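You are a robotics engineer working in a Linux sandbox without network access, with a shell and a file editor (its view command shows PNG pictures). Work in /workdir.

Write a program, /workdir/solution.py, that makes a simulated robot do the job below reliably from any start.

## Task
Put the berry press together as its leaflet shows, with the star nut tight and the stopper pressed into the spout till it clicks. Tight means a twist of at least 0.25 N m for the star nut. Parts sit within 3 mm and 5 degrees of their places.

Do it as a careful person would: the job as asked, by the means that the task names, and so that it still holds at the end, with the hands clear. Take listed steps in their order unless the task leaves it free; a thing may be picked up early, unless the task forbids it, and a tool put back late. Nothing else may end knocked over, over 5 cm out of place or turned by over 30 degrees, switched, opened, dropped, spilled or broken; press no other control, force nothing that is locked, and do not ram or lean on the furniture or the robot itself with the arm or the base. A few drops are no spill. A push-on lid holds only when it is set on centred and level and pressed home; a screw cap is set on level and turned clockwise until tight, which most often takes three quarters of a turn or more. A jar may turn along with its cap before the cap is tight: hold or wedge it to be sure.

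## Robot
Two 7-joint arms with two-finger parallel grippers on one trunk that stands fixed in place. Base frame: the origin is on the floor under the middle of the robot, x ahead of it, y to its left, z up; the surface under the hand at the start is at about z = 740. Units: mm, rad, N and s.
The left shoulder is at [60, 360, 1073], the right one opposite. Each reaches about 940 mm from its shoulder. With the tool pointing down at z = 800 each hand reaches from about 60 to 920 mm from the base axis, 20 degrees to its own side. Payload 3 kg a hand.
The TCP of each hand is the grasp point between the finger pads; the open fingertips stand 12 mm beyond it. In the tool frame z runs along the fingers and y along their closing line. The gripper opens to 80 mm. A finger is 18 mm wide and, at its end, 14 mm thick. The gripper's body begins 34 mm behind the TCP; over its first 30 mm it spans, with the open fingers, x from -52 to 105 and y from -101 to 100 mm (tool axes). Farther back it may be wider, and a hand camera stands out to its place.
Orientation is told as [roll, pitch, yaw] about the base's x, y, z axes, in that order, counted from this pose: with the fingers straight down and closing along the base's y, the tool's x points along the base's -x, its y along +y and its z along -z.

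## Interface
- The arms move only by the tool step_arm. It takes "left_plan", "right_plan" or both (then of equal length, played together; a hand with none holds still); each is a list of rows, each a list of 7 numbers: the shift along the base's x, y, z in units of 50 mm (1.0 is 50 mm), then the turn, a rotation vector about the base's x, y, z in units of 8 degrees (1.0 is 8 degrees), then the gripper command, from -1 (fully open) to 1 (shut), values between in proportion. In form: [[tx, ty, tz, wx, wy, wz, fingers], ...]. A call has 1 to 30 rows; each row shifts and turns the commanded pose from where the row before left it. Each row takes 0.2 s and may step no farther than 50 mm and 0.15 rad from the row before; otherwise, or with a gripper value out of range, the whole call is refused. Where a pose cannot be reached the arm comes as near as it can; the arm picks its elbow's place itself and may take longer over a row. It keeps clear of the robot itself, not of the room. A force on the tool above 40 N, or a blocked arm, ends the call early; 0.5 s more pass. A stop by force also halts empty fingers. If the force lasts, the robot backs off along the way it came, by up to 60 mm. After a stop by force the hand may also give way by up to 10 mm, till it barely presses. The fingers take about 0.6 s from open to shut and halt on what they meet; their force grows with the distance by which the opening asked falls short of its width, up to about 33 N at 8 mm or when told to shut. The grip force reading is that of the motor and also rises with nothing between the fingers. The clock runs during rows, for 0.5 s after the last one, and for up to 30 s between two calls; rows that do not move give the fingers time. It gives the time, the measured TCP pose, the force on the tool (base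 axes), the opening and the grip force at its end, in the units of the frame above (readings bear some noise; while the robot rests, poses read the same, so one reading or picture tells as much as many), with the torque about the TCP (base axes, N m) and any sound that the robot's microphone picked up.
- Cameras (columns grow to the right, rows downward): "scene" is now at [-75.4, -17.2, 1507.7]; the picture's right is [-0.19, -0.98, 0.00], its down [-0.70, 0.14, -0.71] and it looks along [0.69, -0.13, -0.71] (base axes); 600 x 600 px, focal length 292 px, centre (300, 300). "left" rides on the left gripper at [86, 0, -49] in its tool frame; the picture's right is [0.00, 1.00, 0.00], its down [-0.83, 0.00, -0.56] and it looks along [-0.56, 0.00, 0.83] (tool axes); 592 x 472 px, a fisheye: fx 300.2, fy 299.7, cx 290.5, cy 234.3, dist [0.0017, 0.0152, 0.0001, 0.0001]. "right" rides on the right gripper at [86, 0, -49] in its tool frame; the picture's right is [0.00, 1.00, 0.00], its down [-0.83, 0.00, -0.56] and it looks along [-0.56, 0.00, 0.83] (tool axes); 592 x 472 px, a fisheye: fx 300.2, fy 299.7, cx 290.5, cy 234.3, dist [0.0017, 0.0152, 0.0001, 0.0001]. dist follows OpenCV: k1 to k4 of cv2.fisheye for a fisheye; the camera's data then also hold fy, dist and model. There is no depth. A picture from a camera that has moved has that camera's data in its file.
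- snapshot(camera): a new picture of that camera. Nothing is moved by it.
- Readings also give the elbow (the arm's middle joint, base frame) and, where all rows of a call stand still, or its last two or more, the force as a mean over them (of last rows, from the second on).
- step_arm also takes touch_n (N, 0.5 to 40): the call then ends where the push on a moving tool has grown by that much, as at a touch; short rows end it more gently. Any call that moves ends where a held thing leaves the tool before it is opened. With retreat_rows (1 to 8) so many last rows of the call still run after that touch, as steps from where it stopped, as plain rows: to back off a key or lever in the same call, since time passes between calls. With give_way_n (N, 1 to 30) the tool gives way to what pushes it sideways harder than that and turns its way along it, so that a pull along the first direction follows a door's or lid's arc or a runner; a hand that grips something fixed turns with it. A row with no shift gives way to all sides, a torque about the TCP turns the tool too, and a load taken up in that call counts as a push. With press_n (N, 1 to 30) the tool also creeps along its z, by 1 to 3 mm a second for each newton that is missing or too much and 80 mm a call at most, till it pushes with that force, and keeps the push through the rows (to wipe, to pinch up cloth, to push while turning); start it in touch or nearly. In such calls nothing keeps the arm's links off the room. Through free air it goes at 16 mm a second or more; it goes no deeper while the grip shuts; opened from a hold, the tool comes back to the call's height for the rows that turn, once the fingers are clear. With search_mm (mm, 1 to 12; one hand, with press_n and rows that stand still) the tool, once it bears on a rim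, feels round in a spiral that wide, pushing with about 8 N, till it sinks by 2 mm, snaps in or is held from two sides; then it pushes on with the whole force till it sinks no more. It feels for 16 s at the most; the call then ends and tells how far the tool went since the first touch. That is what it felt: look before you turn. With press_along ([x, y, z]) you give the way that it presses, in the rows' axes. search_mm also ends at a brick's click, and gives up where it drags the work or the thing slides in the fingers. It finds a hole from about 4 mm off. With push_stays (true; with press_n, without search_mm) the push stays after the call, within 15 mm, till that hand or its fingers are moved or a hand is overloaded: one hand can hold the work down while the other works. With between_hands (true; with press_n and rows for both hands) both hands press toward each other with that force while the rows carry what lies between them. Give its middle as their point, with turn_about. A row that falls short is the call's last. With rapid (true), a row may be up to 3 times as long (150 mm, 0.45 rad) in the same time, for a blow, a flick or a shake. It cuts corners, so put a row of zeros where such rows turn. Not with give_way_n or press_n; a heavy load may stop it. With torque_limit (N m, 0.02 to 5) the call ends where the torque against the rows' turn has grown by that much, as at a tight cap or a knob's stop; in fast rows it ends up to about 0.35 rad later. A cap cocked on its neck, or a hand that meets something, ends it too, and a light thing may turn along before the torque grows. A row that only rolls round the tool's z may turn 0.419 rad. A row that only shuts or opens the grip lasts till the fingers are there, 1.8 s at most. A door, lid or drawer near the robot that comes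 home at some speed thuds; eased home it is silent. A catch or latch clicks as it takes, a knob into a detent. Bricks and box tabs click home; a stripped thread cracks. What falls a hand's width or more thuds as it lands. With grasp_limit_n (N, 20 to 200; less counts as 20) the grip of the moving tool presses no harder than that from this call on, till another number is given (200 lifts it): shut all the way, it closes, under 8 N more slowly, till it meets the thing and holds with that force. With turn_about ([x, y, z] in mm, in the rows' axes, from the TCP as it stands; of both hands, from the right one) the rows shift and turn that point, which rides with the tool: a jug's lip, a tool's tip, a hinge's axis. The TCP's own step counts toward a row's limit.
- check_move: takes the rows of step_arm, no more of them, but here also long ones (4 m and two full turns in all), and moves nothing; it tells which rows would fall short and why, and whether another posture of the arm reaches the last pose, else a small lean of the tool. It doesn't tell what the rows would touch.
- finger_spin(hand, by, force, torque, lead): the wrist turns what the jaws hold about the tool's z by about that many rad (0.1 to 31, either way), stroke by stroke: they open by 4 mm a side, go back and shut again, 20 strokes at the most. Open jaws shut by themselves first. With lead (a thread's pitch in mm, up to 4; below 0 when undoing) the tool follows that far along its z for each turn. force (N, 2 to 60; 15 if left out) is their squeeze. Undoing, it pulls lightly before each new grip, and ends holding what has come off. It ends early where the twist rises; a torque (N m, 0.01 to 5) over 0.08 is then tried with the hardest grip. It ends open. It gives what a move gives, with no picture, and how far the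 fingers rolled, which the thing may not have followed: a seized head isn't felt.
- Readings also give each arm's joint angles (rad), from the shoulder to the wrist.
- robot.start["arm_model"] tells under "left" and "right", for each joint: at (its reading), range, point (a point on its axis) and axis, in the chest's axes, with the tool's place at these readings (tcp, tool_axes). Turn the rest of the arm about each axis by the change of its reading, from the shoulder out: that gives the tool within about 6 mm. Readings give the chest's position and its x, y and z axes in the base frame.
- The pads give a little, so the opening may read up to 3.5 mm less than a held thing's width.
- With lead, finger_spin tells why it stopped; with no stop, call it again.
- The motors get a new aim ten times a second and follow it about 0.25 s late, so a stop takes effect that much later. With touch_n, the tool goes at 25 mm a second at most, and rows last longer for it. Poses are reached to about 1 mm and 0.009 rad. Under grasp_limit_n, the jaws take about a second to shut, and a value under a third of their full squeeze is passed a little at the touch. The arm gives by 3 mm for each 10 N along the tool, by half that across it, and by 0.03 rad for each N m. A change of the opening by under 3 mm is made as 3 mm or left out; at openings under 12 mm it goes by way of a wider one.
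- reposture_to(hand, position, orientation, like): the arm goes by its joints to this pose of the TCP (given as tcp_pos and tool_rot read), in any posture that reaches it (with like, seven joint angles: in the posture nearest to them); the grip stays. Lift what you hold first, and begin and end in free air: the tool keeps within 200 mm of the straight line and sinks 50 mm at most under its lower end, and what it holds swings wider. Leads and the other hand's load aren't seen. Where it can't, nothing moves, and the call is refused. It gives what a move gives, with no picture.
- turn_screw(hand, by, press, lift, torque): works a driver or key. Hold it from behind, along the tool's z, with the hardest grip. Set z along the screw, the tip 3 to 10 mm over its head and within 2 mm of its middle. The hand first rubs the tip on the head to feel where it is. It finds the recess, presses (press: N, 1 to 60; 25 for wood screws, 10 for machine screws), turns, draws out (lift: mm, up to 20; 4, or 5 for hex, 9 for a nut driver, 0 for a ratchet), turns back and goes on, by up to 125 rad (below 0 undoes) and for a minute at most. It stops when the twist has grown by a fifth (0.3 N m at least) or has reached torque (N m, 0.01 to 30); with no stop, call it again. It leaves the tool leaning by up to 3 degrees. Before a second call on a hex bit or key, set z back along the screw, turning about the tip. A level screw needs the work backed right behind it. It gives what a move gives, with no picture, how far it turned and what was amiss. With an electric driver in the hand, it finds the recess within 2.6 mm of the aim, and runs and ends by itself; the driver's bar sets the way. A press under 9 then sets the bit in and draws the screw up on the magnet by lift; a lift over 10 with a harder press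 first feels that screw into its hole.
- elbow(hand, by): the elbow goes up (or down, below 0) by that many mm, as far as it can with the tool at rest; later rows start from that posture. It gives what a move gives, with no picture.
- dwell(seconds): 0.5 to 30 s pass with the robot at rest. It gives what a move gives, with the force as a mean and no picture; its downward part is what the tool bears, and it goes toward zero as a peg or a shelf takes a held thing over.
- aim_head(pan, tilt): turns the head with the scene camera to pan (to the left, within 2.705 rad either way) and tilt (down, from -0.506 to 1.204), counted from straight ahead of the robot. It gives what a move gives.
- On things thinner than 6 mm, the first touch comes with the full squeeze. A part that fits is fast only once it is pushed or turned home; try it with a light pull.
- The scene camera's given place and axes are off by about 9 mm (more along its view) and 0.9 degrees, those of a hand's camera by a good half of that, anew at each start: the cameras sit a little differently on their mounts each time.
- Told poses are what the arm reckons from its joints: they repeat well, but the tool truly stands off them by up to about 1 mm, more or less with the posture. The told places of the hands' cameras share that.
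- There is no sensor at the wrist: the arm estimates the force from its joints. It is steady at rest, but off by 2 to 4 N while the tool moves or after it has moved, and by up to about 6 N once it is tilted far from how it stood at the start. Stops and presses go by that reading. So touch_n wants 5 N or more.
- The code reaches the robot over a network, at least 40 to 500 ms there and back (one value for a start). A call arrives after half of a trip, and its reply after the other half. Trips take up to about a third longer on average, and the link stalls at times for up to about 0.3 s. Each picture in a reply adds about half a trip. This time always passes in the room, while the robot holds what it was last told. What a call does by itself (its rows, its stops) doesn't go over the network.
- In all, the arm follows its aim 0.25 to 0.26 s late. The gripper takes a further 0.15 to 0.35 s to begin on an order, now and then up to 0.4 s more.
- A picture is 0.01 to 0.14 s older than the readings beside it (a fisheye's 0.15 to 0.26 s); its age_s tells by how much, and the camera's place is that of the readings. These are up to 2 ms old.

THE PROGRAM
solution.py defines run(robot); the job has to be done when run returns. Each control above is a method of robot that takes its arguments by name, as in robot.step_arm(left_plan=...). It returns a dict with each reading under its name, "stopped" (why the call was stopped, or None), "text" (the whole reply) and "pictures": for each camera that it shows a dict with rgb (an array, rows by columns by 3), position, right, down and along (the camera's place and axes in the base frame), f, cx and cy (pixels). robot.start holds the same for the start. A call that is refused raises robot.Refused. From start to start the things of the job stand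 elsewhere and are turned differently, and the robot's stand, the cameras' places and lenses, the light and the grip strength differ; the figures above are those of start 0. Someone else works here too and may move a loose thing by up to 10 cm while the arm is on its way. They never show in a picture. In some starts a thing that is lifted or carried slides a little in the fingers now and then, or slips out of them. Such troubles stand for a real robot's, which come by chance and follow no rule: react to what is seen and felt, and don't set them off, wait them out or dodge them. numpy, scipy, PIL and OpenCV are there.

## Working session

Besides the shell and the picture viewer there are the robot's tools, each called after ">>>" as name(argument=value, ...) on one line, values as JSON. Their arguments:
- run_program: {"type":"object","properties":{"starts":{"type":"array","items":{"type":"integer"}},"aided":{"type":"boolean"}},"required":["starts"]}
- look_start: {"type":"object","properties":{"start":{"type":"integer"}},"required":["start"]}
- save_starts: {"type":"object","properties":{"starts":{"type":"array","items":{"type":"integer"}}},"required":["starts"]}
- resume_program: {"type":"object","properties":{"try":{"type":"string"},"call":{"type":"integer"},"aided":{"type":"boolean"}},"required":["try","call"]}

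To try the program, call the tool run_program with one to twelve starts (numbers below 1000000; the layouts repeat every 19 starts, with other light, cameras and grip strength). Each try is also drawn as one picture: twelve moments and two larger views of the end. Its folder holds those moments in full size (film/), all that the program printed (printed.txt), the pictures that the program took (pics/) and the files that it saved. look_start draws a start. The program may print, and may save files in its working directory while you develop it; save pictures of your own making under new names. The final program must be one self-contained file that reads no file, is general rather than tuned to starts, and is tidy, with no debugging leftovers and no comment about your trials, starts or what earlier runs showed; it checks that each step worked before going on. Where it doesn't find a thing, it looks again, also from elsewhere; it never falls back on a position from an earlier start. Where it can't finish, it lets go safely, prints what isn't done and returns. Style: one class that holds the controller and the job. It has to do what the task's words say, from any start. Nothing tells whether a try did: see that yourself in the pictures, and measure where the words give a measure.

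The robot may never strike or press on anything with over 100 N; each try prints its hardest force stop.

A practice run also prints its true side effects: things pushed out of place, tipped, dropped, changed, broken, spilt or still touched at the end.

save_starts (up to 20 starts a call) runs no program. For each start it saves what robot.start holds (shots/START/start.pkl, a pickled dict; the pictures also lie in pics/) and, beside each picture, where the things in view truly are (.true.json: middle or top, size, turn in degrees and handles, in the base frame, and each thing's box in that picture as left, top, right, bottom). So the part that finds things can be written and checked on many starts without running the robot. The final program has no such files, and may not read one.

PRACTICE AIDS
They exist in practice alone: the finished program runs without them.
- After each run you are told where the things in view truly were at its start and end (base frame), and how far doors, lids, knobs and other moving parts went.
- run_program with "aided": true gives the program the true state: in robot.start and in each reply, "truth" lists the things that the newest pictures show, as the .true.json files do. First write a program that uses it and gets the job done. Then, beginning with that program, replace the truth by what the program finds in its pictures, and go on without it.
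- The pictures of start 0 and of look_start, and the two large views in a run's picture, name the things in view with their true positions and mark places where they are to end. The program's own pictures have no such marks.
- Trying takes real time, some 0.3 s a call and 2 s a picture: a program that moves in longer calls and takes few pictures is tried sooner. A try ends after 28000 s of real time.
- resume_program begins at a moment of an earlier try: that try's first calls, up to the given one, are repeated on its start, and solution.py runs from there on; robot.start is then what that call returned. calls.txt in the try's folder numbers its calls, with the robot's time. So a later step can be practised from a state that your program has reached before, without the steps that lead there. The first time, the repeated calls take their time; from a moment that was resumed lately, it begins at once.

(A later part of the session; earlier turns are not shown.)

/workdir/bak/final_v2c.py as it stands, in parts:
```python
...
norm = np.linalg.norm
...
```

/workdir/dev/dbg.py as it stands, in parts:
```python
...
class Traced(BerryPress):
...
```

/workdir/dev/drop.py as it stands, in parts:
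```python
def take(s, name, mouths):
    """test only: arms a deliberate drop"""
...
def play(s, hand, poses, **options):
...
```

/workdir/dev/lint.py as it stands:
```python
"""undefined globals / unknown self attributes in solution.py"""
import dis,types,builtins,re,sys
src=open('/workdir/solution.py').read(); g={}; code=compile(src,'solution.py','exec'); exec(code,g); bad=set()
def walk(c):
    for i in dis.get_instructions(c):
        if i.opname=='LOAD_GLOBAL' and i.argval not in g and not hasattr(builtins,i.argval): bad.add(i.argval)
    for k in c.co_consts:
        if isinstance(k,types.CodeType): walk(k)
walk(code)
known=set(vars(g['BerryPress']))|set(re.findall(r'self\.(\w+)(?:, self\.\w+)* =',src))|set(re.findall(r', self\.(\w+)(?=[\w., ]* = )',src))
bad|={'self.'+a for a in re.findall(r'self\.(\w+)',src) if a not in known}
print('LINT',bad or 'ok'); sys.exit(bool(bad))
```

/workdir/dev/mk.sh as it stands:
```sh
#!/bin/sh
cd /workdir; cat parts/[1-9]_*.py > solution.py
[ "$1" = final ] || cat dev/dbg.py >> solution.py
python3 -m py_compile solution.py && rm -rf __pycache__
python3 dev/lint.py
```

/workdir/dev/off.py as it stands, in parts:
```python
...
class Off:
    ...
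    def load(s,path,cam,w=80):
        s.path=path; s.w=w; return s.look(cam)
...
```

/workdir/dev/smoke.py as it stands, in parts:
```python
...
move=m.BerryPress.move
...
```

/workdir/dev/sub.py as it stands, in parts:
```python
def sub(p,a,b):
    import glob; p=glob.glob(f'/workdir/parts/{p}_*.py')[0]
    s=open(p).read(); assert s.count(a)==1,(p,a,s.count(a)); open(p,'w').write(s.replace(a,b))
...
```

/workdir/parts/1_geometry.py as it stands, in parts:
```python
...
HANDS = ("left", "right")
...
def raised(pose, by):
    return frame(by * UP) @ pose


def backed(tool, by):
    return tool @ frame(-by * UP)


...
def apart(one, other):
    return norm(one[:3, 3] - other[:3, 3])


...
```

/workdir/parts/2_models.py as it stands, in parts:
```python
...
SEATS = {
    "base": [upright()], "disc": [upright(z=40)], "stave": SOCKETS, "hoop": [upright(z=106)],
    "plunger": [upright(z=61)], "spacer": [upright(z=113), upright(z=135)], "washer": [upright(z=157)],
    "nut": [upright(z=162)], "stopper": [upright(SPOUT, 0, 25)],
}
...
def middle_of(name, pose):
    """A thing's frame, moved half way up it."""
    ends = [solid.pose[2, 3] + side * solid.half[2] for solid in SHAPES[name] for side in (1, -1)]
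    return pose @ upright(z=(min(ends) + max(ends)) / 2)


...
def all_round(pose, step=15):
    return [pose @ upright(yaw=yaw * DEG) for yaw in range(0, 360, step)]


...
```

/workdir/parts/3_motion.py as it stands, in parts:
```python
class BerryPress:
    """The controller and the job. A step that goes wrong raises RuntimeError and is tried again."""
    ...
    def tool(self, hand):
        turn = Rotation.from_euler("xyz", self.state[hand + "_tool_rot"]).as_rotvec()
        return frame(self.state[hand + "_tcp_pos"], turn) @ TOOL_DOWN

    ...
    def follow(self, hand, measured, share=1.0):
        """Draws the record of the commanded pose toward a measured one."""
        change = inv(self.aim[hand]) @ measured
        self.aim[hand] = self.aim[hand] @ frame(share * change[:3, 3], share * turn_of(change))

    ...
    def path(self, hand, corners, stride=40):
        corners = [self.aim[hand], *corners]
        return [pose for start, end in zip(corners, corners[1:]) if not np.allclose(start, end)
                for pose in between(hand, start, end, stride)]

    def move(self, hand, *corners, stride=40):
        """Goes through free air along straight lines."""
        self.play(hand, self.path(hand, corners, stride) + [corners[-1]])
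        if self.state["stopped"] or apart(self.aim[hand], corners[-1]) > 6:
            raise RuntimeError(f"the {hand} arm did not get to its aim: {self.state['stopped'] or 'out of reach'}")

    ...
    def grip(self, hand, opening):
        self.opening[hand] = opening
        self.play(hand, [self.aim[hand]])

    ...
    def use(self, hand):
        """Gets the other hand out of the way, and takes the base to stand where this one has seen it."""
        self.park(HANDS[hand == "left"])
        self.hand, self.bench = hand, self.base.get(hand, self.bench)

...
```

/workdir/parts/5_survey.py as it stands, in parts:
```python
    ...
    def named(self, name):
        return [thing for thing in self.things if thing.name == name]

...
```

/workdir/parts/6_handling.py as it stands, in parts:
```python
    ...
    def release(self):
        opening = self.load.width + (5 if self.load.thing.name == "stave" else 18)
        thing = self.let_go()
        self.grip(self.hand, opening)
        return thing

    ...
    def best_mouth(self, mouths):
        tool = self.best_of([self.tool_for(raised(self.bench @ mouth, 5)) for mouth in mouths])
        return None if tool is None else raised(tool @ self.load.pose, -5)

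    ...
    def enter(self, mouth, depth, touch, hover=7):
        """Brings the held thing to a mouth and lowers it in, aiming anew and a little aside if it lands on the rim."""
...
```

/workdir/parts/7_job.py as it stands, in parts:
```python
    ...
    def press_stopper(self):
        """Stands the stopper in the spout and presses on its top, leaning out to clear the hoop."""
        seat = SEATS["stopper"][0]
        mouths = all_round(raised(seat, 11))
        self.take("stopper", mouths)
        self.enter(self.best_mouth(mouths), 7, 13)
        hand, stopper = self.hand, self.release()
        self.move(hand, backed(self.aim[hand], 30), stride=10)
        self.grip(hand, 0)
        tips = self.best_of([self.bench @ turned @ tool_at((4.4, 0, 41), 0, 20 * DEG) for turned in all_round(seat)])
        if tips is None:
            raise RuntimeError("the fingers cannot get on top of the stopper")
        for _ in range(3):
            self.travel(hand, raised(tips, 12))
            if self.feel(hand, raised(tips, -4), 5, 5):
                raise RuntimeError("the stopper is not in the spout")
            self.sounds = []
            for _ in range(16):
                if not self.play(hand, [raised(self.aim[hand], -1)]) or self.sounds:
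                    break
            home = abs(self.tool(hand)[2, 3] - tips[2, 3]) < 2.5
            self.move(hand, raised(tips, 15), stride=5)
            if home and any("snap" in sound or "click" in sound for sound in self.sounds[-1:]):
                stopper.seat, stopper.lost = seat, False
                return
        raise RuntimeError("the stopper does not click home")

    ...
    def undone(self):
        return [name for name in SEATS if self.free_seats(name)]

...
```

View /workdir/view/a.png

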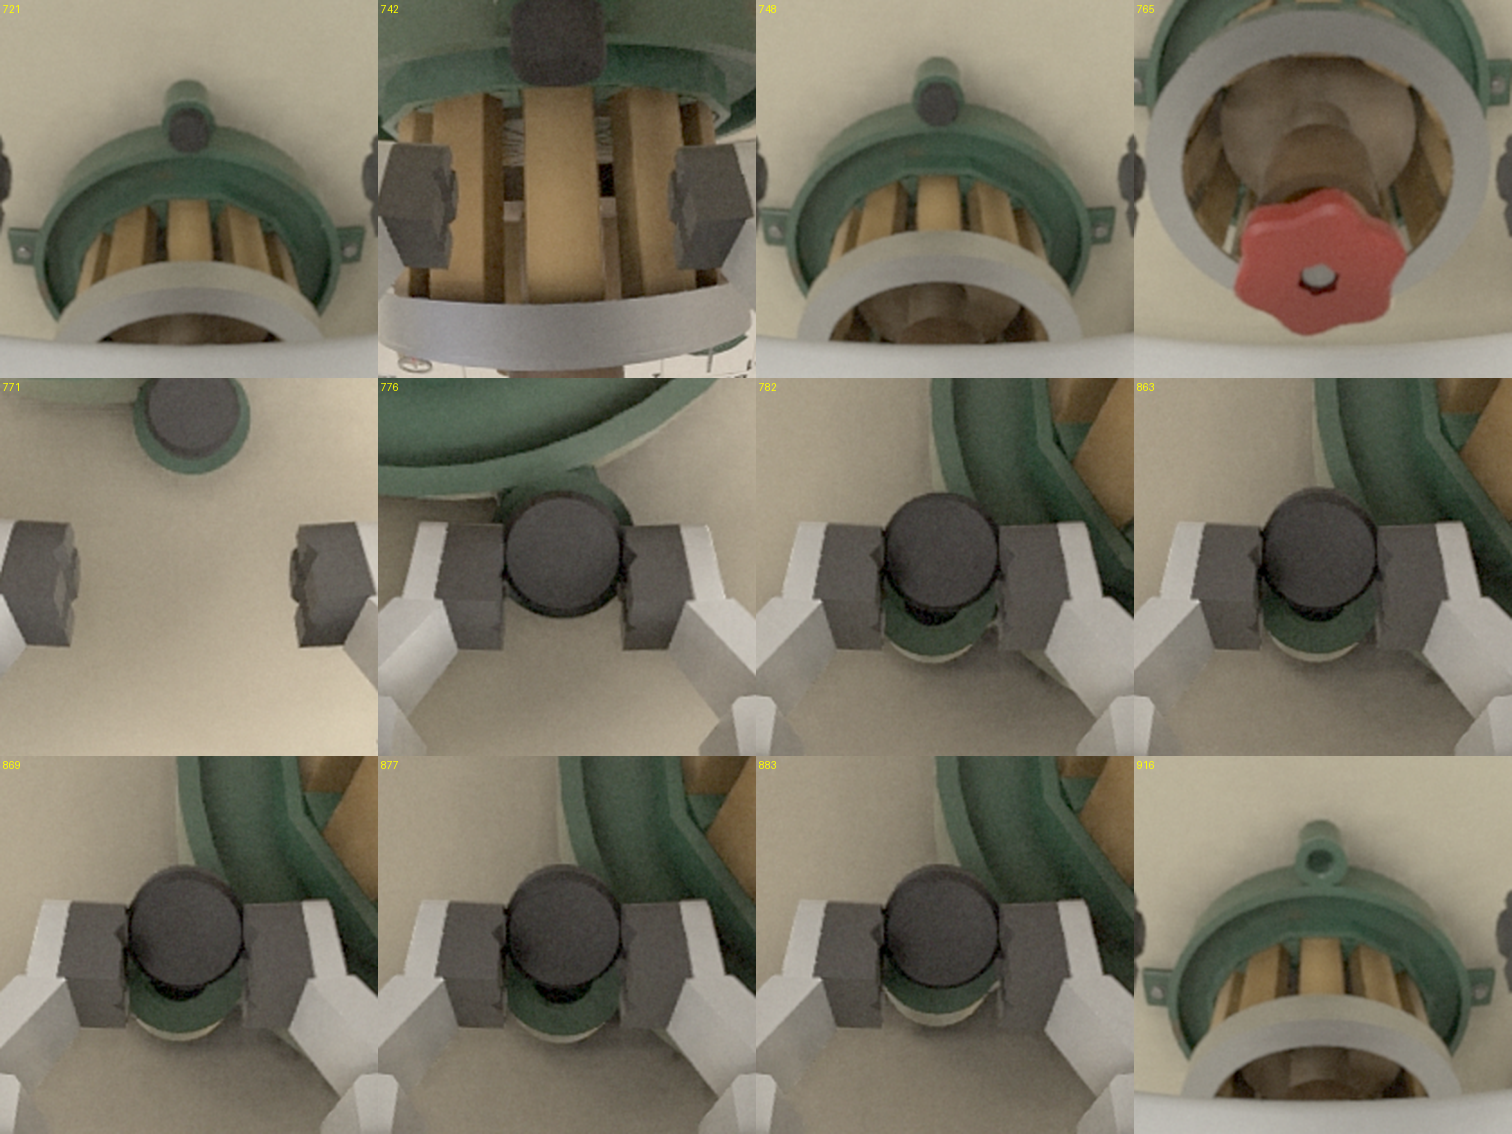

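```bash
cd /workdir/dev; cat > w19.py <<'E'
import pickle,glob,sys,numpy as np
for r in sorted(glob.glob(f'/workdir/runs/{sys.argv[1]}_*')):
    log=pickle.load(open(r+'/log.pkl','rb')); st,tr=pickle.load(open(r+'/trace.pkl','rb'))
    n0=[t[0] for t in tr if t[1]=='<enter']
    n=n0[-1]
    prev={h:None for h in ('left','right')}
    out=[]
    for k,(name,kw,res) in enumerate(log):
        if 'left_tcp_pos' not in res or name in('check_move','snapshot'): continue
        if name=='step_arm' and n-1<=k<=n+6:
            h='left' if 'left_plan' in kw else 'right'
            d=50*np.sum(kw[h+'_plan'],0)[:3]; m=np.subtract(res[h+'_tcp_pos'],prev[h])
            out.append(f"  {k} cmd {d.round(1)} got {m.round(1)} z {res[h+'_tcp_pos'][2]} F {res[h+'_contact_force']} {'touch' if 'touch_n' in kw else ''} {(res['stopped'] or '')[:30]} {[t for t in res['text'].splitlines() if not t.startswith(('left','right','chest','head','time','stopped'))]}")
        for h in prev: prev[h]=res[h+'_tcp_pos']
    print(r); print('\n'.join(out))
E
python3 w19.py 034 | cut -c1-200 | head -90
```

```text
/workdir/runs/034_start39
  515 cmd [  0.    0.  -14.3] got [  0.5  -0.2 -14. ] z 793.5 F [1.0, 0.4, 1.8] touch  []
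  516 cmd [0. 0. 0.] got [0. 0. 0.] z 793.5 F [0.8, -0.1, 1.7]   []
  517 cmd [-7.1 -7.3 28.2] got [-7.6 -7.6 28.1] z 821.6 F [-1.0, -0.1, -0.1]   []
  518 cmd [0. 0. 0.] got [0. 0. 0.] z 821.6 F [-0.9, -0.1, -0.1]   []
  520 cmd [  0.    0.  218.6] got [ -0.3   0.  218.4] z 1040.0 F [-0.3, -0.5, 0.6]   []
/workdir/runs/034_start40
  552 cmd [  0.    0.  -14.1] got [ -0.5   0.1 -14. ] z 793.8 F [-0.1, 1.0, 1.4] touch  []
  553 cmd [0. 0. 0.] got [-0.3 -0.2 -1.2] z 792.6 F [1.9, 1.7, 0.8]   []
  554 cmd [-7.2 -7.3 28.2] got [-7.4 -7.1 29. ] z 821.6 F [1.6, 1.4, -2.2]   []
  555 cmd [0. 0. 0.] got [0.1 0.  0. ] z 821.6 F [1.6, 1.4, -2.2]   []
  557 cmd [  0.    0.  218.3] got [4.000e-01 1.000e-01 2.185e+02] z 1040.1 F [1.7, 0.4, -2.1]   []
/workdir/runs/034_start41
  563 cmd [  0.   0. -14.] got [ -0.2   0.5 -13.8] z 793.7 F [1.5, -0.2, 1.2] touch  []
  564 cmd [0. 0. 0.] got [0. 0. 0.] z 793.7 F [1.4, -0.2, 1.2]   []
  565 cmd [-7.2 -7.3 28.2] got [-7.9 -7.4 27.3] z 821.0 F [1.7, -0.1, -0.5]   []
  566 cmd [0. 0. 0.] got [ 0.  -0.1  0. ] z 821.0 F [1.6, 0.0, -0.4]   []
  568 cmd [  0.    0.  218.4] got [  0.4   0.  219.2] z 1040.2 F [0.2, 0.1, 0.3]   []
/workdir/runs/034_start42
  515 cmd [  0.   0. -14.] got [ -0.6   0.2 -14.6] z 792.4 F [-0.6, 1.7, -0.1] touch  []
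  516 cmd [0. 0. 0.] got [0. 0. 0.] z 792.4 F [-0.6, 1.7, 0.0]   []
  517 cmd [-8.9 -5.2 28.2] got [-8.4 -5.  28.4] z 820.8 F [-0.7, 1.0, -0.5]   []
  518 cmd [0. 0. 0.] got [ 0.  -0.1  0. ] z 820.8 F [-0.7, 1.0, -0.5]   []
  520 cmd [14.8  9.5 -3.1] got [14.6  9.3 -3.4] z 817.4 F [-0.7, 2.3, 0.2]   []
  521 cmd [  0.   0. -16.] got [ -0.1  -0.1 -10.5] z 806.9 F [-0.3, -0.5, 1.1] touch stopped in row 14 (left hand): []
/workdir/runs/034_start44
  517 cmd [  0.    0.  -14.4] got [ -0.8  -0.5 -14.9] z 791.8 F [-3.1, -0.2, 1.9] touch  []
  518 cmd [0. 0. 0.] got [0.6 0.1 0.4] z 792.2 F [-2.0, 0.8, 1.7]   []
  519 cmd [-9.9  2.7 28.2] got [-9.9  2.9 28. ] z 820.2 F [-1.6, 0.2, 0.6]   []
  520 cmd [0. 0. 0.] got [0.1 0.  0. ] z 820.2 F [-1.7, 0.3, 0.6]   []
  522 cmd [15.4 -6.6 -2.7] got [15.4 -6.3 -2.1] z 818.1 F [-1.5, -0.5, 1.4]   []
  523 cmd [  0.   0. -16.] got [  0.1   0.1 -11. ] z 807.1 F [-2.2, 0.1, 1.3] touch stopped in row 14 (right hand) []
/workdir/runs/034_start45
  799 cmd [ 0.7  0.1 -0.3] got [-0.1  1.1 -1.1] z 802.7 F [-1.4, 0.1, -2.7]   []
  800 cmd [  0.   0. -14.] got [  0.2  -1.  -14. ] z 788.7 F [-3.0, 0.2, -0.1] touch  []
  801 cmd [0. 0. 0.] got [0. 0. 0.] z 788.7 F [-3.3, 0.7, -0.4]   []
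  802 cmd [-24.5 -14.1  10.1] got [-23.9 -13.8  10.8] z 799.5 F [-0.8, 0.0, -1.6]   []
  803 cmd [0. 0. 0.] got [-0.4  0.1 -0.1] z 799.4 F [-0.8, 0.1, -3.0]   []
  805 cmd [28.8 16.5 44.4] got [27.7 16.4 44.4] z 843.8 F [-1.3, 1.1, -1.3]   []
  806 cmd [  6.9   3.9 -25.9] got [  7.2   4.2 -25.4] z 818.4 F [-1.9, -0.3, -0.4]   []
/workdir/runs/034_start46
  598 cmd [  0.    0.  -14.4] got [ -0.8  -0.1 -13.2] z 794.2 F [-2.6, 1.6, 3.9] touch  []
  599 cmd [0. 0. 0.] got [-0.1  0.  -0.4] z 793.8 F [0.0, 0.5, 1.6]   []
  600 cmd [-8.9 -5.2 28.2] got [-8.2 -5.1 27.6] z 821.4 F [-1.0, 0.4, 2.2]   []
  601 cmd [0. 0. 0.] got [ 0.1 -0.1  0. ] z 821.4 F [-0.9, 0.4, 2.2]   []
  603 cmd [  0.    0.  218.9] got [  0.3   0.6 219.1] z 1040.5 F [1.4, 0.8, 0.4]   []
/workdir/runs/034_start47
  566 cmd [  0.    0.  -14.2] got [ -0.1  -0.1 -14.6] z 792.8 F [2.0, -1.0, 1.5] touch  []
  567 cmd [0. 0. 0.] got [0.1 0.  0.2] z 793.0 F [2.0, -1.0, 1.7]   []
  568 cmd [-8.8 -5.  28.2] got [-8.4 -5.2 27.7] z 820.7 F [1.7, 0.7, 1.0]   []
  569 cmd [0. 0. 0.] got [0.1 0.  0. ] z 820.7 F [1.7, 0.7, 1.0]   []
  571 cmd [  0.    0.  218.7] got [ -0.7   0.  220.1] z 1040.8 F [3.4, -2.0, -1.8]   []
/workdir/runs/034_start48
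  567 cmd [  0.   0. -14.] got [ -0.6   0.1 -13.6] z 792.8 F [-4.5, 0.6, 3.7] touch  []
  568 cmd [0. 0. 0.] got [0. 0. 0.] z 792.8 F [0.2, 0.1, 1.3]   []
  569 cmd [-7.3 -7.3 28.2] got [-6.8 -7.1 28.3] z 821.1 F [-1.5, 0.6, 1.1]   []
  570 cmd [0. 0. 0.] got [ 0.1 -0.1  0. ] z 821.1 F [-1.5, 0.5, 1.2]   []
  572 cmd [  0.    0.  219.3] got [-3.000e-01 -2.000e-01  2.194e+02] z 1040.5 F [-1.6, -0.5, 0.0]   []
/workdir/runs/034_start49
  543 cmd [  0.    0.  -14.9] got [  0.8  -0.3 -15.5] z 792.4 F [1.9, 1.2, 1.0] touch  []
  544 cmd [0. 0. 0.] got [0. 0. 0.] z 792.4 F [2.2, 1.3, 0.8]   []
  545 cmd [-10.2  -0.   28.2] got [-11.2  -0.2  27.8] z 820.2 F [0.8, 1.1, -0.8]   []
  546 cmd [0. 0. 0.] got [ 0.1  0.1 -0.1] z 820.1 F [0.8, 1.1, -0.8]   []
  548 cmd [  0.    0.  219.1] got [2.000e-01 4.000e-01 2.192e+02] z 1039.3 F [0.6, 1.0, -1.0]   []
```

```bash
cd /workdir; cat > solution.py <<'E'
def run(robot):
    def show(tag, r):
        print(tag, r["right_tcp_pos"], r["right_contact_force"], r["right_gripper_width"], r["stopped"],
              [t for t in r["text"].splitlines() if not t.startswith(("left_", "right_", "chest", "head ", "time"))])
    show("start", robot.start)
    g = 1 - (robot.start["right_gripper_width"] + 18) / 40
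    show("open", robot.step_arm(right_plan=[[0, 0, 0, 0, 0, 0, g]]))
    show("back", robot.step_arm(right_plan=[[-0.06, 0.034, 0.188, 0, 0, 0, g]] * 3 + [[0, 0, 0, 0, 0, 0, g]]))
    show("shut", robot.step_arm(right_plan=[[0, 0, 0, 0, 0, 0, 1]]))
E
```

```text
(no output)
```

>>> resume_program(try="036_start57", call=596)

```text
start 57: the program ran to its end; ended at 989 s after 3 calls; force stops 0; side effects: none; picture: runs/038_start57/film.png
truly, at the start (base frame, mm): oak stave middle [639.0, 258.0, 796.0], turned -98.0 degrees; oak stave middle [633.0, 219.0, 796.0], turned -98.0 degrees; oak stave middle [627.0, 179.0, 796.0], turned -98.0 degrees; oak stave middle [622.0, 140.0, 796.0], turned -98.0 degrees; oak stave middle [681.0, 252.0, 796.0], turned -98.0 degrees; oak stave middle [675.0, 213.0, 796.0], turned -98.0 degrees; oak stave middle [669.0, 173.0, 796.0], turned -98.0 degrees; oak stave middle [663.0, 133.0, 796.0], turned -98.0 degrees; oak stave middle [722.0, 246.0, 796.0], turned -98.0 degrees; oak stave middle [716.0, 207.0, 796.0], turned -98.0 degrees; oak stave middle [710.0, 167.0, 796.0], turned -98.0 degrees; oak stave middle [705.0, 127.0, 796.0], turned -98.0 degrees; drain disc middle [462.0, -237.0, 750.0], turned 135.0 degrees; beech plunger middle [441.0, -451.0, 766.0], turned 154.0 degrees; basket hoop middle [663.0, -254.0, 749.0], turned 119.0 degrees; walnut spacer middle [665.0, -433.0, 751.0], turned -83.0 degrees
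truly, at the end (base frame, mm): oak stave middle [612.0, -30.0, 812.0], turned 120.0 degrees; oak stave middle [508.0, -31.0, 812.0], turned -120.0 degrees; oak stave middle [590.0, -112.0, 812.0], turned 30.0 degrees; oak stave middle [530.0, -113.0, 812.0], turned -30.0 degrees; oak stave middle [560.0, 0.0, 812.0], turned 179.0 degrees; oak stave middle [620.0, -60.0, 812.0], turned 89.0 degrees; oak stave middle [500.0, -60.0, 812.0], turned -90.0 degrees; oak stave middle [560.0, -120.0, 812.0], turned -179.0 degrees; oak stave middle [590.0, -8.0, 812.0], turned 150.0 degrees; oak stave middle [530.0, -8.0, 812.0], turned -150.0 degrees; oak stave middle [612.0, -90.0, 812.0], turned 60.0 degrees; oak stave middle [508.0, -91.0, 812.0], turned -60.0 degrees; drain disc middle [560.0, -60.0, 790.0], turned 148.0 degrees; beech plunger middle [560.0, -60.0, 827.0], turned -162.0 degrees; basket hoop middle [560.0, -60.0, 856.0], turned 178.0 degrees; walnut spacer middle [560.0, -59.0, 864.0], turned -39.0 degrees
start [438.3, -57.0, 800.3] [0.0, -3.7, 5.6] 20.7 None ["right joints allow a turn about the tool's z of: [1.396, -5.934]"]
open [438.3, -57.1, 800.3] [0.4, -1.4, 1.9] 38.7 None ["right joints allow a turn about the tool's z of: [1.396, -5.934]"]
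back [429.1, -51.6, 826.6] [0.0, -1.1, 0.3] 38.7 None ["right joints allow a turn about the tool's z of: [1.396, -5.76]"]
shut [429.1, -51.6, 826.7] [0.1, -1.0, 0.2] 0.0 None ["right joints allow a turn about the tool's z of: [1.396, -5.76]"]
```

```bash
cd /workdir; dev/mk.sh final; cmp solution.py bak/final_v2c.py && echo restored; cd dev; cat > w20.py <<'E'
import pickle,glob,sys,numpy as np
settle=[];dev=[]
for r in sorted(d for p in sys.argv[1:] for d in glob.glob(f'/workdir/runs/{p}_*')):
    try: log=pickle.load(open(r+'/log.pkl','rb'))
    except Exception: continue
    prev=None; last=None
    for k,(name,kw,res) in enumerate(log):
        if 'left_tcp_pos' not in res or name in('check_move','snapshot'): continue
        if name=='dwell' and last and last[0]=='step_arm' and 'touch_n' not in last[1] and not prev['stopped']:
            settle.append(max(np.linalg.norm(np.subtract(res[h+'_tcp_pos'],prev[h+'_tcp_pos'])) for h in('left','right')))
        if name=='step_arm':
            h='left' if 'left_plan' in kw else 'right'
            d=50*np.sum(kw[h+'_plan'],0)[:3]; m=np.subtract(res[h+'_tcp_pos'],prev[h+'_tcp_pos'])
            e=np.linalg.norm(d-m); F=max(np.linalg.norm(res[h+'_contact_force']),np.linalg.norm(prev[h+'_contact_force']))
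            if not res['stopped'] and 'out of reach' not in res['text']:
                dev.append(e)
                if e>3.5 and F<9: print(r[14:],k,h,len(kw[h+'_plan']),'touch' in str(kw),'cmd',d.round(0),'err',(m-d).round(1),'F',round(F,1),'j',np.round(res[h+'_joint angles'],2),'prevstop',bool(prev.get('stopped')),last[0])
        prev=res; last=(name,kw)
print(len(settle),np.quantile(settle,[.5,.9,.99,.999,1]).round(1)); print(len(dev),np.quantile(dev,[.5,.9,.99,.999,1]).round(1))
st=pickle.load(open('/workdir/shots/0/start.pkl','rb')); print(str(st['arm_model']['right'])[:1200])
E
python3 w20.py 031 032 034 035 | cut -c1-220 | tail -40
```

```text
LINT ok
restored
034_start46 522 right 2 False cmd [ 0.  0. 30.] err [ 0.  -0.1 -3.8] F 2.7 j [ 0.6   0.29  0.12  2.15 -0.06  0.53 -0.02] prevstop False dwell
035_start12 875 right 10 True cmd [ 19.   1. -15.] err [-3.8 -0.5  3.6] F 2.4 j [-0.44 -1.59  2.23  2.4   1.75  0.29  0.42] prevstop False step_arm
035_start6 699 right 11 True cmd [  0.   0. -15.] err [-1.2  1.   3.6] F 7.3 j [ 0.69  0.45  0.19  2.29 -1.04  0.46  2.07] prevstop False dwell
035_start6 701 right 4 False cmd [-10.   3.  28.] err [ 1.5 -0.8 -3.2] F 3.8 j [ 0.68  0.37  0.23  2.33 -0.97  0.49  2.02] prevstop False step_arm
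6048 [0.1 0.4 0.7 1.1 1.5]
10963 [0.6 1.1 1.7 6.5 8.8]
{'at': [0.25587, -0.27035, 0.13893, 2.30872, 0.04224, 1.10148, 0.37176], 'range': [[-2.86234, 2.86234], [-1.72788, 1.72788], [-2.86234, 2.86234], [0.10472, 3.03687], [-2.86234, 2.86234], [-0.57596, 3.12414], [-3.64774, 2
```

```bash
cd /workdir/dev; cat sub.py; python3 - <<'E'
from sub import *
sub(3,'''        """Goes through free air along straight lines."""
        self.play(hand, self.path(hand, corners, stride) + [corners[-1]])
''','''        """Goes through free air along straight lines, and makes up for what the arm has fallen short untold."""
        if self.play(hand, self.path(hand, corners, stride) + [corners[-1]]) and apart(self.aim[hand], self.tool(hand)) > 3:
            self.follow(hand, self.tool(hand))
            self.play(hand, self.path(hand, corners[-1:], 10) + [corners[-1]])
''')
sub(7,'''        seat = SEATS["stopper"][0]
        mouths = all_round(raised(seat, 11))
        self.take("stopper", mouths)
        self.enter(self.best_mouth(mouths), 7, 13)
        hand, stopper = self.hand, self.release()
        self.move(hand, backed(self.aim[hand], 30), stride=10)
        self.grip(hand, 0)
''','''        seat, stopper = SEATS["stopper"][0], self.named("stopper")[0]
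        if stopper.lost or apart(middle_of("stopper", stopper.pose), middle_of("stopper", self.bench @ seat)) > 9:
            mouths = all_round(raised(seat, 11))
            self.take("stopper", mouths)
            self.enter(self.best_mouth(mouths), 7, 13)
            self.release()
            self.move(self.hand, backed(self.aim[self.hand], 30), stride=10)
        else:
            self.use(HANDS[self.doubt % 2])
        hand, stopper.lost = self.hand, True
        self.grip(hand, 0)
''')
E
cd ..; dev/mk.sh; cd dev; timeout 500 python3 smoke.py 034_start42 4; cat drop.py exp.sh
```

```text
def sub(p,a,b):
    import glob; p=glob.glob(f'/workdir/parts/{p}_*.py')[0]
    s=open(p).read(); assert s.count(a)==1,(p,a,s.count(a)); open(p,'w').write(s.replace(a,b))
def block(p,start,end,new):
    import glob; p=glob.glob(f'/workdir/parts/{p}_*.py')[0]
    s=open(p).read(); a=s.index(start); b=s.index(end,a+1) if end else len(s); open(p,'w').write(s[:a]+new+s[b:])
LINT ok
The press is put together.
530 531 []


def take(s, name, mouths):
    """test only: arms a deliberate drop"""
    if not hasattr(s, 'drops'):
        s.rng = np.random.default_rng(int(s.robot.start['left_tcp_pos'][0] * 10) + SEED)
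        s.drops = {n: ({int(k) for k in s.rng.choice(12, STAVES, replace=False)} if n == 'stave' else {int(s.rng.integers(1 + (n == 'spacer')))} if s.rng.random() < ODDS else set()) for n in GRIPS}
    old_take(s, name, mouths)
    k = len(SEATS[name]) - len(s.free_seats(name))
    s.drop_in = s.rng.random() if k in s.drops[name] else None
    s.drops[name].discard(k)


def play(s, hand, poses, **options):
    k = getattr(s, 'drop_in', None)
    if k is None or not s.load or s.hand != hand or len(poses) < 6 or options: return BerryPress.play(s, hand, poses, **options)
    s.drop_in = None; k = 1 + int(k * (min(len(poses), 30) - 4)); batch = poses[:k + 3]; rows = s.rows(hand, batch)
    for row in rows[k:]: row[6] = 1 - min(80, s.load.width + 14) / 40
    s.send('step_arm', **{hand + '_plan': rows}); s.aim[hand] = s.tool(hand); s.opening[hand] = min(80, s.load.width + 14)
    thing = s.let_go()
    raise RuntimeError(f'test drop of the {thing.name} at {thing.pose[:3, 3].round()}')


old_take = Traced.take
Traced.take, Traced.play = take, play
SEED, STAVES, ODDS = 2, 1, 0.5
#!/bin/sh
# dev/exp.sh FILE : parts + dbg + FILE (which may override Traced methods)
cd /workdir; cat parts/[1-9]_*.py dev/dbg.py "$1" > solution.py; python3 -m py_compile solution.py && rm -rf __pycache__
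python3 dev/lint.py
```

```bash
cd /workdir; cat > dev/e9.py <<'E'


def grip(s, hand, opening):
    """test only: one false alarm after the stopper has been stood in the spout"""
    BerryPress.grip(s, hand, opening)
    if opening == 0 and s.undone() == ['stopper'] and s.named('stopper')[0].lost and not s.load and not hasattr(s, 'alarm'):
        s.alarm = True
        raise RuntimeError('test alarm')


Traced.grip = grip
E
dev/exp.sh dev/e9.py; tail -14 solution.py
```

```text
LINT ok
    try: job.assemble()
    finally:
        pickle.dump(robot.log, open('log.pkl', 'wb')); pickle.dump((job.states, job.trace), open('trace.pkl', 'wb'))


def grip(s, hand, opening):
    """test only: one false alarm after the stopper has been stood in the spout"""
    BerryPress.grip(s, hand, opening)
    if opening == 0 and s.undone() == ['stopper'] and s.named('stopper')[0].lost and not s.load and not hasattr(s, 'alarm'):
        s.alarm = True
        raise RuntimeError('test alarm')


Traced.grip = grip
```

>>> run_program(starts=[57,6,39], aided=true)

```text
start 57: the program ran to its end; ended at 1526 s after 1046 calls; force stops 0; side effects: none; picture: runs/039_start57/film.png
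truly, at the start (base frame, mm): oak stave middle [639.0, 258.0, 796.0], turned -98.0 degrees; oak stave middle [633.0, 219.0, 796.0], turned -98.0 degrees; oak stave middle [627.0, 179.0, 796.0], turned -98.0 degrees; oak stave middle [622.0, 140.0, 796.0], turned -98.0 degrees; oak stave middle [681.0, 252.0, 796.0], turned -98.0 degrees; oak stave middle [675.0, 213.0, 796.0], turned -98.0 degrees; oak stave middle [669.0, 173.0, 796.0], turned -98.0 degrees; oak stave middle [663.0, 133.0, 796.0], turned -98.0 degrees; oak stave middle [722.0, 246.0, 796.0], turned -98.0 degrees; oak stave middle [716.0, 207.0, 796.0], turned -98.0 degrees; oak stave middle [710.0, 167.0, 796.0], turned -98.0 degrees; oak stave middle [705.0, 127.0, 796.0], turned -98.0 degrees; drain disc middle [462.0, -237.0, 750.0], turned 135.0 degrees; beech plunger middle [441.0, -451.0, 766.0], turned 154.0 degrees; basket hoop middle [663.0, -254.0, 749.0], turned 119.0 degrees; walnut spacer middle [665.0, -433.0, 751.0], turned -83.0 degrees
truly, at the end (base frame, mm): oak stave middle [612.0, -30.0, 812.0], turned 119.0 degrees; oak stave middle [508.0, -30.0, 812.0], turned -120.0 degrees; oak stave middle [590.0, -112.0, 812.0], turned 30.0 degrees; oak stave middle [531.0, -112.0, 812.0], turned -29.0 degrees; oak stave middle [560.0, 0.0, 812.0], turned 180.0 degrees; oak stave middle [620.0, -60.0, 812.0], turned 90.0 degrees; oak stave middle [500.0, -60.0, 812.0], turned -90.0 degrees; oak stave middle [560.0, -120.0, 812.0], turned 180.0 degrees; oak stave middle [590.0, -8.0, 812.0], turned 150.0 degrees; oak stave middle [530.0, -8.0, 812.0], turned -150.0 degrees; oak stave middle [612.0, -90.0, 812.0], turned -120.0 degrees; oak stave middle [508.0, -90.0, 812.0],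 turned -60.0 degrees; drain disc middle [560.0, -60.0, 790.0], turned 151.0 degrees; beech plunger middle [560.0, -60.0, 827.0], turned -163.0 degrees; basket hoop middle [560.0, -60.0, 856.0], turned 177.0 degrees; walnut spacer middle [560.0, -60.0, 864.0], turned -43.0 degrees
Trouble: the stave slipped out of the fingers.
Trouble: the spacer does not go into its place.
Trouble: test alarm.
The press is put together.

start 6: the program ran to its end; ended at 1155 s after 572 calls; force stops 0; side effects: none; picture: runs/039_start6/film.png
truly, at the start (base frame, mm): oak stave middle [486.0, 379.0, 796.0], turned -95.0 degrees; oak stave middle [483.0, 339.0, 796.0], turned -95.0 degrees; oak stave middle [479.0, 299.0, 796.0], turned -95.0 degrees; oak stave middle [475.0, 259.0, 796.0], turned -95.0 degrees; oak stave middle [528.0, 375.0, 796.0], turned -95.0 degrees; oak stave middle [524.0, 335.0, 796.0], turned -95.0 degrees; oak stave middle [521.0, 295.0, 796.0], turned -95.0 degrees; oak stave middle [517.0, 256.0, 796.0], turned -95.0 degrees; oak stave middle [570.0, 371.0, 796.0], turned -95.0 degrees; oak stave middle [566.0, 332.0, 796.0], turned -95.0 degrees; oak stave middle [563.0, 292.0, 796.0], turned -95.0 degrees; oak stave middle [559.0, 252.0, 796.0], turned -95.0 degrees; drain disc middle [321.0, -72.0, 750.0], turned -101.0 degrees; beech plunger middle [384.0, -226.0, 766.0], turned 167.0 degrees; basket hoop middle [599.0, -186.0, 749.0], turned -21.0 degrees; walnut spacer middle [747.0, -347.0, 751.0], turned 39.0 degrees
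truly, at the end (base frame, mm): oak stave middle [510.0, 100.0, 812.0], turned 179.0 degrees; oak stave middle [562.0, 70.0, 812.0], turned 120.0 degrees; oak stave middle [450.0, 40.0, 812.0], turned -90.0 degrees; oak stave middle [540.0, -12.0, 812.0], turned 30.0 degrees; oak stave middle [480.0, 92.0, 812.0], turned -150.0 degrees; oak stave middle [570.0, 40.0, 812.0], turned 90.0 degrees; oak stave middle [458.0, 10.0, 812.0], turned -60.0 degrees; oak stave middle [510.0, -20.0, 812.0], turned -180.0 degrees; oak stave middle [540.0, 92.0, 812.0], turned 150.0 degrees; oak stave middle [458.0, 70.0, 812.0], turned -120.0 degrees; oak stave middle [563.0, 10.0, 812.0], turned 60.0 degrees; oak stave middle [480.0, -12.0, 812.0], turned -30.0 degrees; drain disc middle [510.0, 40.0, 790.0], turned -73.0 degrees; beech plunger middle [510.0, 40.0, 827.0], turned -164.0 degrees; basket hoop middle [510.0, 40.0, 856.0], turned 23.0 degrees; walnut spacer middle [511.0, 40.0, 864.0], turned 55.0 degrees
Trouble: test alarm.
The press is put together.

start 39: the program ran to its end; ended at 1172 s after 655 calls; force stops 0; side effects: none; picture: runs/039_start39/film.png
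truly, at the start (base frame, mm): oak stave middle [633.0, 443.0, 796.0], turned -88.0 degrees; oak stave middle [634.0, 403.0, 796.0], turned -88.0 degrees; oak stave middle [636.0, 363.0, 796.0], turned -88.0 degrees; oak stave middle [638.0, 323.0, 796.0], turned -88.0 degrees; oak stave middle [675.0, 444.0, 796.0], turned -88.0 degrees; oak stave middle [676.0, 404.0, 796.0], turned -88.0 degrees; oak stave middle [678.0, 364.0, 796.0], turned -88.0 degrees; oak stave middle [680.0, 324.0, 796.0], turned -88.0 degrees; oak stave middle [717.0, 446.0, 796.0], turned -88.0 degrees; oak stave middle [718.0, 406.0, 796.0], turned -88.0 degrees; oak stave middle [720.0, 366.0, 796.0], turned -88.0 degrees; oak stave middle [722.0, 326.0, 796.0], turned -88.0 degrees; drain disc middle [490.0, -250.0, 750.0], turned 38.0 degrees; beech plunger middle [699.0, -322.0, 766.0], turned -19.0 degrees; basket hoop middle [666.0, -80.0, 749.0], turned -85.0 degrees; walnut spacer middle [432.0, 29.0, 751.0], turned -150.0 degrees
truly, at the end (base frame, mm): oak stave middle [662.0, 170.0, 812.0], turned 120.0 degrees; oak stave middle [558.0, 170.0, 812.0], turned -120.0 degrees; oak stave middle [640.0, 88.0, 812.0], turned -150.0 degrees; oak stave middle [580.0, 88.0, 812.0], turned -30.0 degrees; oak stave middle [610.0, 200.0, 812.0], turned 180.0 degrees; oak stave middle [670.0, 140.0, 812.0], turned 90.0 degrees; oak stave middle [550.0, 140.0, 812.0], turned -90.0 degrees; oak stave middle [610.0, 80.0, 812.0], turned -180.0 degrees; oak stave middle [640.0, 192.0, 812.0], turned 150.0 degrees; oak stave middle [580.0, 192.0, 812.0], turned -150.0 degrees; oak stave middle [662.0, 110.0, 812.0], turned 60.0 degrees; oak stave middle [558.0, 110.0, 812.0], turned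 -61.0 degrees; drain disc middle [610.0, 140.0, 790.0], turned 68.0 degrees; beech plunger middle [610.0, 140.0, 827.0], turned 11.0 degrees; basket hoop middle [610.0, 140.0, 856.0], turned -86.0 degrees; walnut spacer middle [609.0, 140.0, 864.0], turned -120.0 degrees
Trouble: the stave slipped out of the fingers.
Trouble: the spacer slipped out of the fingers.
Trouble: test alarm.
The press is put together.
```

```bash
cd /workdir; dev/mk.sh final; cp solution.py bak/final_v2d.py; cd dev; python3 - <<'E'
import pickle,numpy as np
for s in (57,6,39):
    r=f'/workdir/runs/039_start{s}'
    log=pickle.load(open(r+'/log.pkl','rb')); st,tr=pickle.load(open(r+'/trace.pkl','rb'))
    n0=[t[0] for t in tr if t[1]=='>press_stopper']
    print(s,[(t[0],t[1]) for t in tr if t[0]>=n0[0] and t[1][1:] in ('press_stopper','take','look_over','search_table','centre_hoop') and t[1][0]!='<'])
    print('  heard',[(k,[x for x in l[2]['text'].splitlines() if x.startswith('heard')],l[2].get('left_tcp_pos')[2],l[2].get('right_tcp_pos')[2]) for k,l in enumerate(log) if k>n0[0] and 'heard' in l[2].get('text','')])
r='/workdir/runs/039_start57'
log=pickle.load(open(r+'/log.pkl','rb')); st,tr=pickle.load(open(r+'/trace.pkl','rb'))
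b=[t[0] for t in tr if t[1]=='!enter'][0]; a=max(t[0] for t in tr if t[1]=='>take' and t[0]<b)
print(a,b)
from scipy.spatial.transform import Rotation as R
for t in tr:
    if a<=t[0]<=b and t[1] in('<grasp','<steer','<put_down'): print(t[0],t[1],None if t[3] is None else (t[3][:3,3].round(1),np.degrees(R.from_matrix(t[3][:3,:3]@np.diag([-1,1,-1])).as_euler('xyz')).round(1)))
print([(k,l[2]['right_tcp_pos']) for k,l in enumerate(log) if a<k<=b and l[2].get('stopped')])
print([k for k in st if a<k<=b])
E
```

```text
LINT ok
57 [(959, '>press_stopper'), (959, '>take'), (999, '!press_stopper'), (1000, '>look_over'), (1024, '>press_stopper'), (1038, '>centre_hoop')]
  heard [(1037, ['heard: snap'], 1130.9, 805.6)]
6 [(507, '>press_stopper'), (507, '>take'), (530, '!press_stopper'), (531, '>look_over'), (552, '>press_stopper'), (566, '>centre_hoop')]
  heard [(565, ['heard: snap'], 1130.4, 805.9)]
39 [(586, '>press_stopper'), (586, '>take'), (611, '!press_stopper'), (612, '>look_over'), (634, '>press_stopper'), (649, '>centre_hoop')]
  heard [(648, ['heard: snap'], 1130.1, 805.6)]
211 222
220 <grasp (array([ -1.7,   0.2, 102.1]), array([-0. , -0.1, -0.1]))
[(222, [540.2, -479.7, 1129.8])]
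[215, 220]
```

```bash
cd /workdir/dev; python3 - <<'E'
import pickle,numpy as np
r='/workdir/runs/039_start57'
log=pickle.load(open(r+'/log.pkl','rb')); st,tr=pickle.load(open(r+'/trace.pkl','rb'))
b=[t[0] for t in tr if t[1]=='!enter'][-1]; a=max(t[0] for t in tr if t[1]=='>take' and t[0]<b)
print(a,b)
from scipy.spatial.transform import Rotation as R
for t in tr:
    if a<=t[0]<=b+10 and t[1] in('<grasp','<steer','<put_down'): print(t[0],t[1],None if t[3] is None else (t[3][:3,3].round(1),np.degrees(R.from_matrix(t[3][:3,:3]@np.diag([-1,1,-1])).as_euler('xyz')).round(1)))
print([(k,l[2]['right_tcp_pos']) for k,l in enumerate(log) if a<k<=b and l[2].get('stopped')])
print([k for k in st if a<k<=b+10])
print([(t[0],round(t[3],2)) for t in tr if t[1]=='like' and a<=t[0]<=b][:16])
E
sed -n 1,40p seq.py
```

```text
593 827
604 <grasp (array([ 6.1, -0. , 12.7]), array([14. , 14. , 46.8]))
627 <steer (array([ 6.4, -0.2, 12.6]), array([13.8, 13.8, 46.7]))
649 <steer (array([ 8.2, -0.4, 11.5]), array([18.2, 16.1, 47.9]))
671 <steer (array([ 9. , -0.7, 13.1]), array([24.2, 20.7, 50. ]))
693 <steer (array([ 9.8, -0.6, 12.5]), array([23.9, 21.1, 49.8]))
715 <steer (array([12.9, -0.3,  7.9]), array([23. , 20.2, 49.5]))
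737 <steer (array([ 9.8, -0.2,  9.9]), array([23. , 20.2, 49.5]))
759 <steer (array([11.8, -0.2,  8.7]), array([23. , 20.3, 49.5]))
781 <steer (array([11.1, -0. ,  9.3]), array([22.9, 20.6, 49.5]))
803 <steer (array([11. , -0.2,  9.5]), array([23.1, 20.5, 49.6]))
825 <steer (array([13.3, -0.2, 13. ]), array([24.5, 22.3, 50.1]))
837 <put_down None
[(628, [558.6, -60.5, 938.1]), (650, [558.7, -60.6, 939.3]), (672, [555.9, -62.1, 938.8]), (694, [557.5, -60.7, 940.4]), (716, [562.4, -58.0, 941.8]), (738, [560.0, -60.1, 941.3]), (760, [560.3, -59.9, 941.4]), (782, [563.3, -58.5, 941.2]), (804, [557.4, -61.2, 938.5]), (826, [563.0, -57.9, 945.6])]
[598, 604, 609, 613, 617, 621, 625, 631, 635, 639, 643, 647, 653, 657, 661, 665, 669, 675, 679, 683, 687, 691, 697, 701, 705, 709, 713, 719, 723, 727, 731, 735, 741, 745, 749, 753, 757, 763, 767, 771, 775, 779, 785, 789, 793, 797, 801, 807, 811, 815, 819, 823, 832]
[(598, 0.69), (609, 0.19), (609, 0.2), (609, 0.22), (609, 0.24), (609, 0.25), (609, 0.29), (609, 0.31), (609, 0.34), (609, 0.41), (609, 0.5), (609, 0.59), (609, 0.7), (609, 0.73), (609, 0.64), (609, 0.52)]
"""seq.py RUN a b [step] : pictures with the model's loose things / load drawn"""
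from replay import *
def seq(run,ns,size=300,cols=6,names=None,full=False):
    R=Run(run); m=R.m; ims=[]; ks=sorted(R.states)
    for n in ns:
        bp,v=R.at(n); nx=R.states[min([k for k in ks if k>n] or [n])]
        load=nx['load'] or bp.load
        if load and v.camera==bp.hand: it=[(m.SHAPES[load.thing.name],v.tool@load.pose)]
        else: it=[(m.SHAPES[t.name],t.pose) for t in nx['things'] if t.name in m.GRIPS and t.seat is None and t.slot is None and (not names or t.name in names)]
        ims.append(draw(m,bp,v,it,s=size,pad=70,label=n,full=full))
    tile(ims,cols); return R
def truth(R,n,name):
    for i in range(n,0,-1):
        tr=R.log[i][2].get('truth')
        if tr: return [(x['centre'],x['yaw'],x['tilt']) for x in tr if name in x['name']]
if __name__=='__main__':
    R=Run(sys.argv[1]); ns=[n for n in sorted(R.states) if int(sys.argv[2])<=n<=int(sys.argv[3])][::int(sys.argv[4]) if len(sys.argv)>4 else 1]
    seq(sys.argv[1],ns[:18],names=sys.argv[5:] or None)
```

```bash
cd /workdir/dev; python3 - <<'E'
import pickle,numpy as np
r='/workdir/runs/039_start57'
log=pickle.load(open(r+'/log.pkl','rb'))
for k in list(range(604,630)):
    name,kw,res=log[k]
    if name in('step_arm','check_move'):
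        p=np.sum(kw.get('right_plan'),0)
        print(k,name,(50*p[:3]).round(1),(8*p[3:6]).round(1),res.get('right_tcp_pos'),res.get('right_tool_rot'),res.get('right_contact_force'),res.get('right_joint angles'),[t[:90] for t in res['text'].splitlines() if not t.startswith(('left','right','chest','head','time'))])
E
python3 seq.py 039_start57 598 660
```

```text
605 check_move [-318.   283.8  186. ] [ -0.2   0.  -15.1] None None None None ['every row is in reach']
606 step_arm [-318.   283.8  193. ] [ -0.2   0.  -15.1] [558.9, -61.9, 952.0] [-0.006, -0.342, 0.527] [0.6, -1.5, 0.1] [0.412, 0.155, 0.122, 2.334, -0.079, 0.312, 0.072] []
607 step_arm [ 2.3  3.1 -2.3] [ 0.1 -0.1 -0.1] [560.9, -58.0, 949.4] [-0.005, -0.342, 0.52] [2.0, -2.5, 1.4] [0.421, 0.169, 0.115, 2.321, -0.094, 0.309, 0.098] []
610 step_arm [-5.3 -4.5 -0.1] [ 0. -0.  0.] [556.2, -63.2, 949.4] [-0.005, -0.342, 0.52] [1.0, -1.4, 0.5] [0.415, 0.154, 0.117, 2.346, -0.087, 0.302, 0.089] []
611 step_arm [ 2.5  2.3 -2.2] [ 0.  -0.1  0.2] [558.5, -61.0, 947.4] [-0.005, -0.342, 0.52] [-0.6, -1.3, 1.9] [0.419, 0.166, 0.115, 2.335, -0.093, 0.3, 0.094] []
614 step_arm [-2.7 -1.7  2.1] [ 0.  0. -0.] [556.0, -62.4, 949.2] [-0.005, -0.342, 0.52] [1.1, -2.3, 0.4] [0.417, 0.155, 0.117, 2.344, -0.089, 0.302, 0.093] []
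615 step_arm [ 2.8  1.9 -2.3] [ 0.  -0.1  0.1] [559.2, -60.4, 947.3] [-0.005, -0.342, 0.529] [2.5, -0.8, 2.1] [0.415, 0.168, 0.12, 2.332, -0.086, 0.302, 0.08] []
618 step_arm [-3.4 -2.1  2.1] [-0. -0.  0.] [555.7, -62.7, 949.3] [-0.005, -0.342, 0.529] [-0.8, -0.4, 0.2] [0.412, 0.154, 0.122, 2.346, -0.082, 0.302, 0.077] []
619 step_arm [ 2.6  2.3 -2.4] [ 0.  -0.1 -0.2] [557.5, -60.3, 946.7] [-0.012, -0.349, 0.522] [0.4, -1.5, 0.3] [0.426, 0.166, 0.108, 2.34, -0.113, 0.29, 0.113] []
622 step_arm [-2.1 -2.1  2.9] [ 0.  0. -0.] [556.2, -62.2, 949.7] [-0.01, -0.349, 0.522] [0.9, -1.3, 0.9] [0.422, 0.155, 0.112, 2.347, -0.106, 0.295, 0.106] []
623 step_arm [ 2.6  1.8 -2.5] [-0.   0.2  0.2] [558.6, -60.6, 947.7] [-0.005, -0.342, 0.529] [1.4, -1.5, 0.8] [0.414, 0.166, 0.12, 2.334, -0.086, 0.302, 0.079] []
626 step_arm [-3.  -2.   1.9] [-0.  0.  0.] [555.1, -63.1, 949.1] [-0.005, -0.342, 0.529] [0.1, -1.8, 0.2] [0.412, 0.152, 0.122, 2.347, -0.082, 0.302, 0.075] []
627 step_arm [ 3.5  2.6 -2.2] [-0.  -0.2 -0.2] [559.7, -60.2, 947.6] [-0.012, -0.349, 0.522] [0.5, -1.5, 1.3] [0.424, 0.168, 0.11, 2.335, -0.112, 0.291, 0.11] []
628 step_arm [  0.   0. -15.] [-0.  0.  0.] [558.6, -60.5, 938.1] [-0.012, -0.349, 0.522] [-0.7, -1.4, 0.2] [0.426, 0.185, 0.106, 2.34, -0.122, 0.271, 0.119] ['stopped in row 10 (right hand): the force on the tool changed by as much as was asked; the']
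629 step_arm [0.  0.  8.8] [ 0.  0. -0.] [559.2, -60.4, 947.9] [-0.011, -0.349, 0.522] [1.4, -1.8, 1.1] [0.422, 0.166, 0.112, 2.335, -0.112, 0.293, 0.11] []
```

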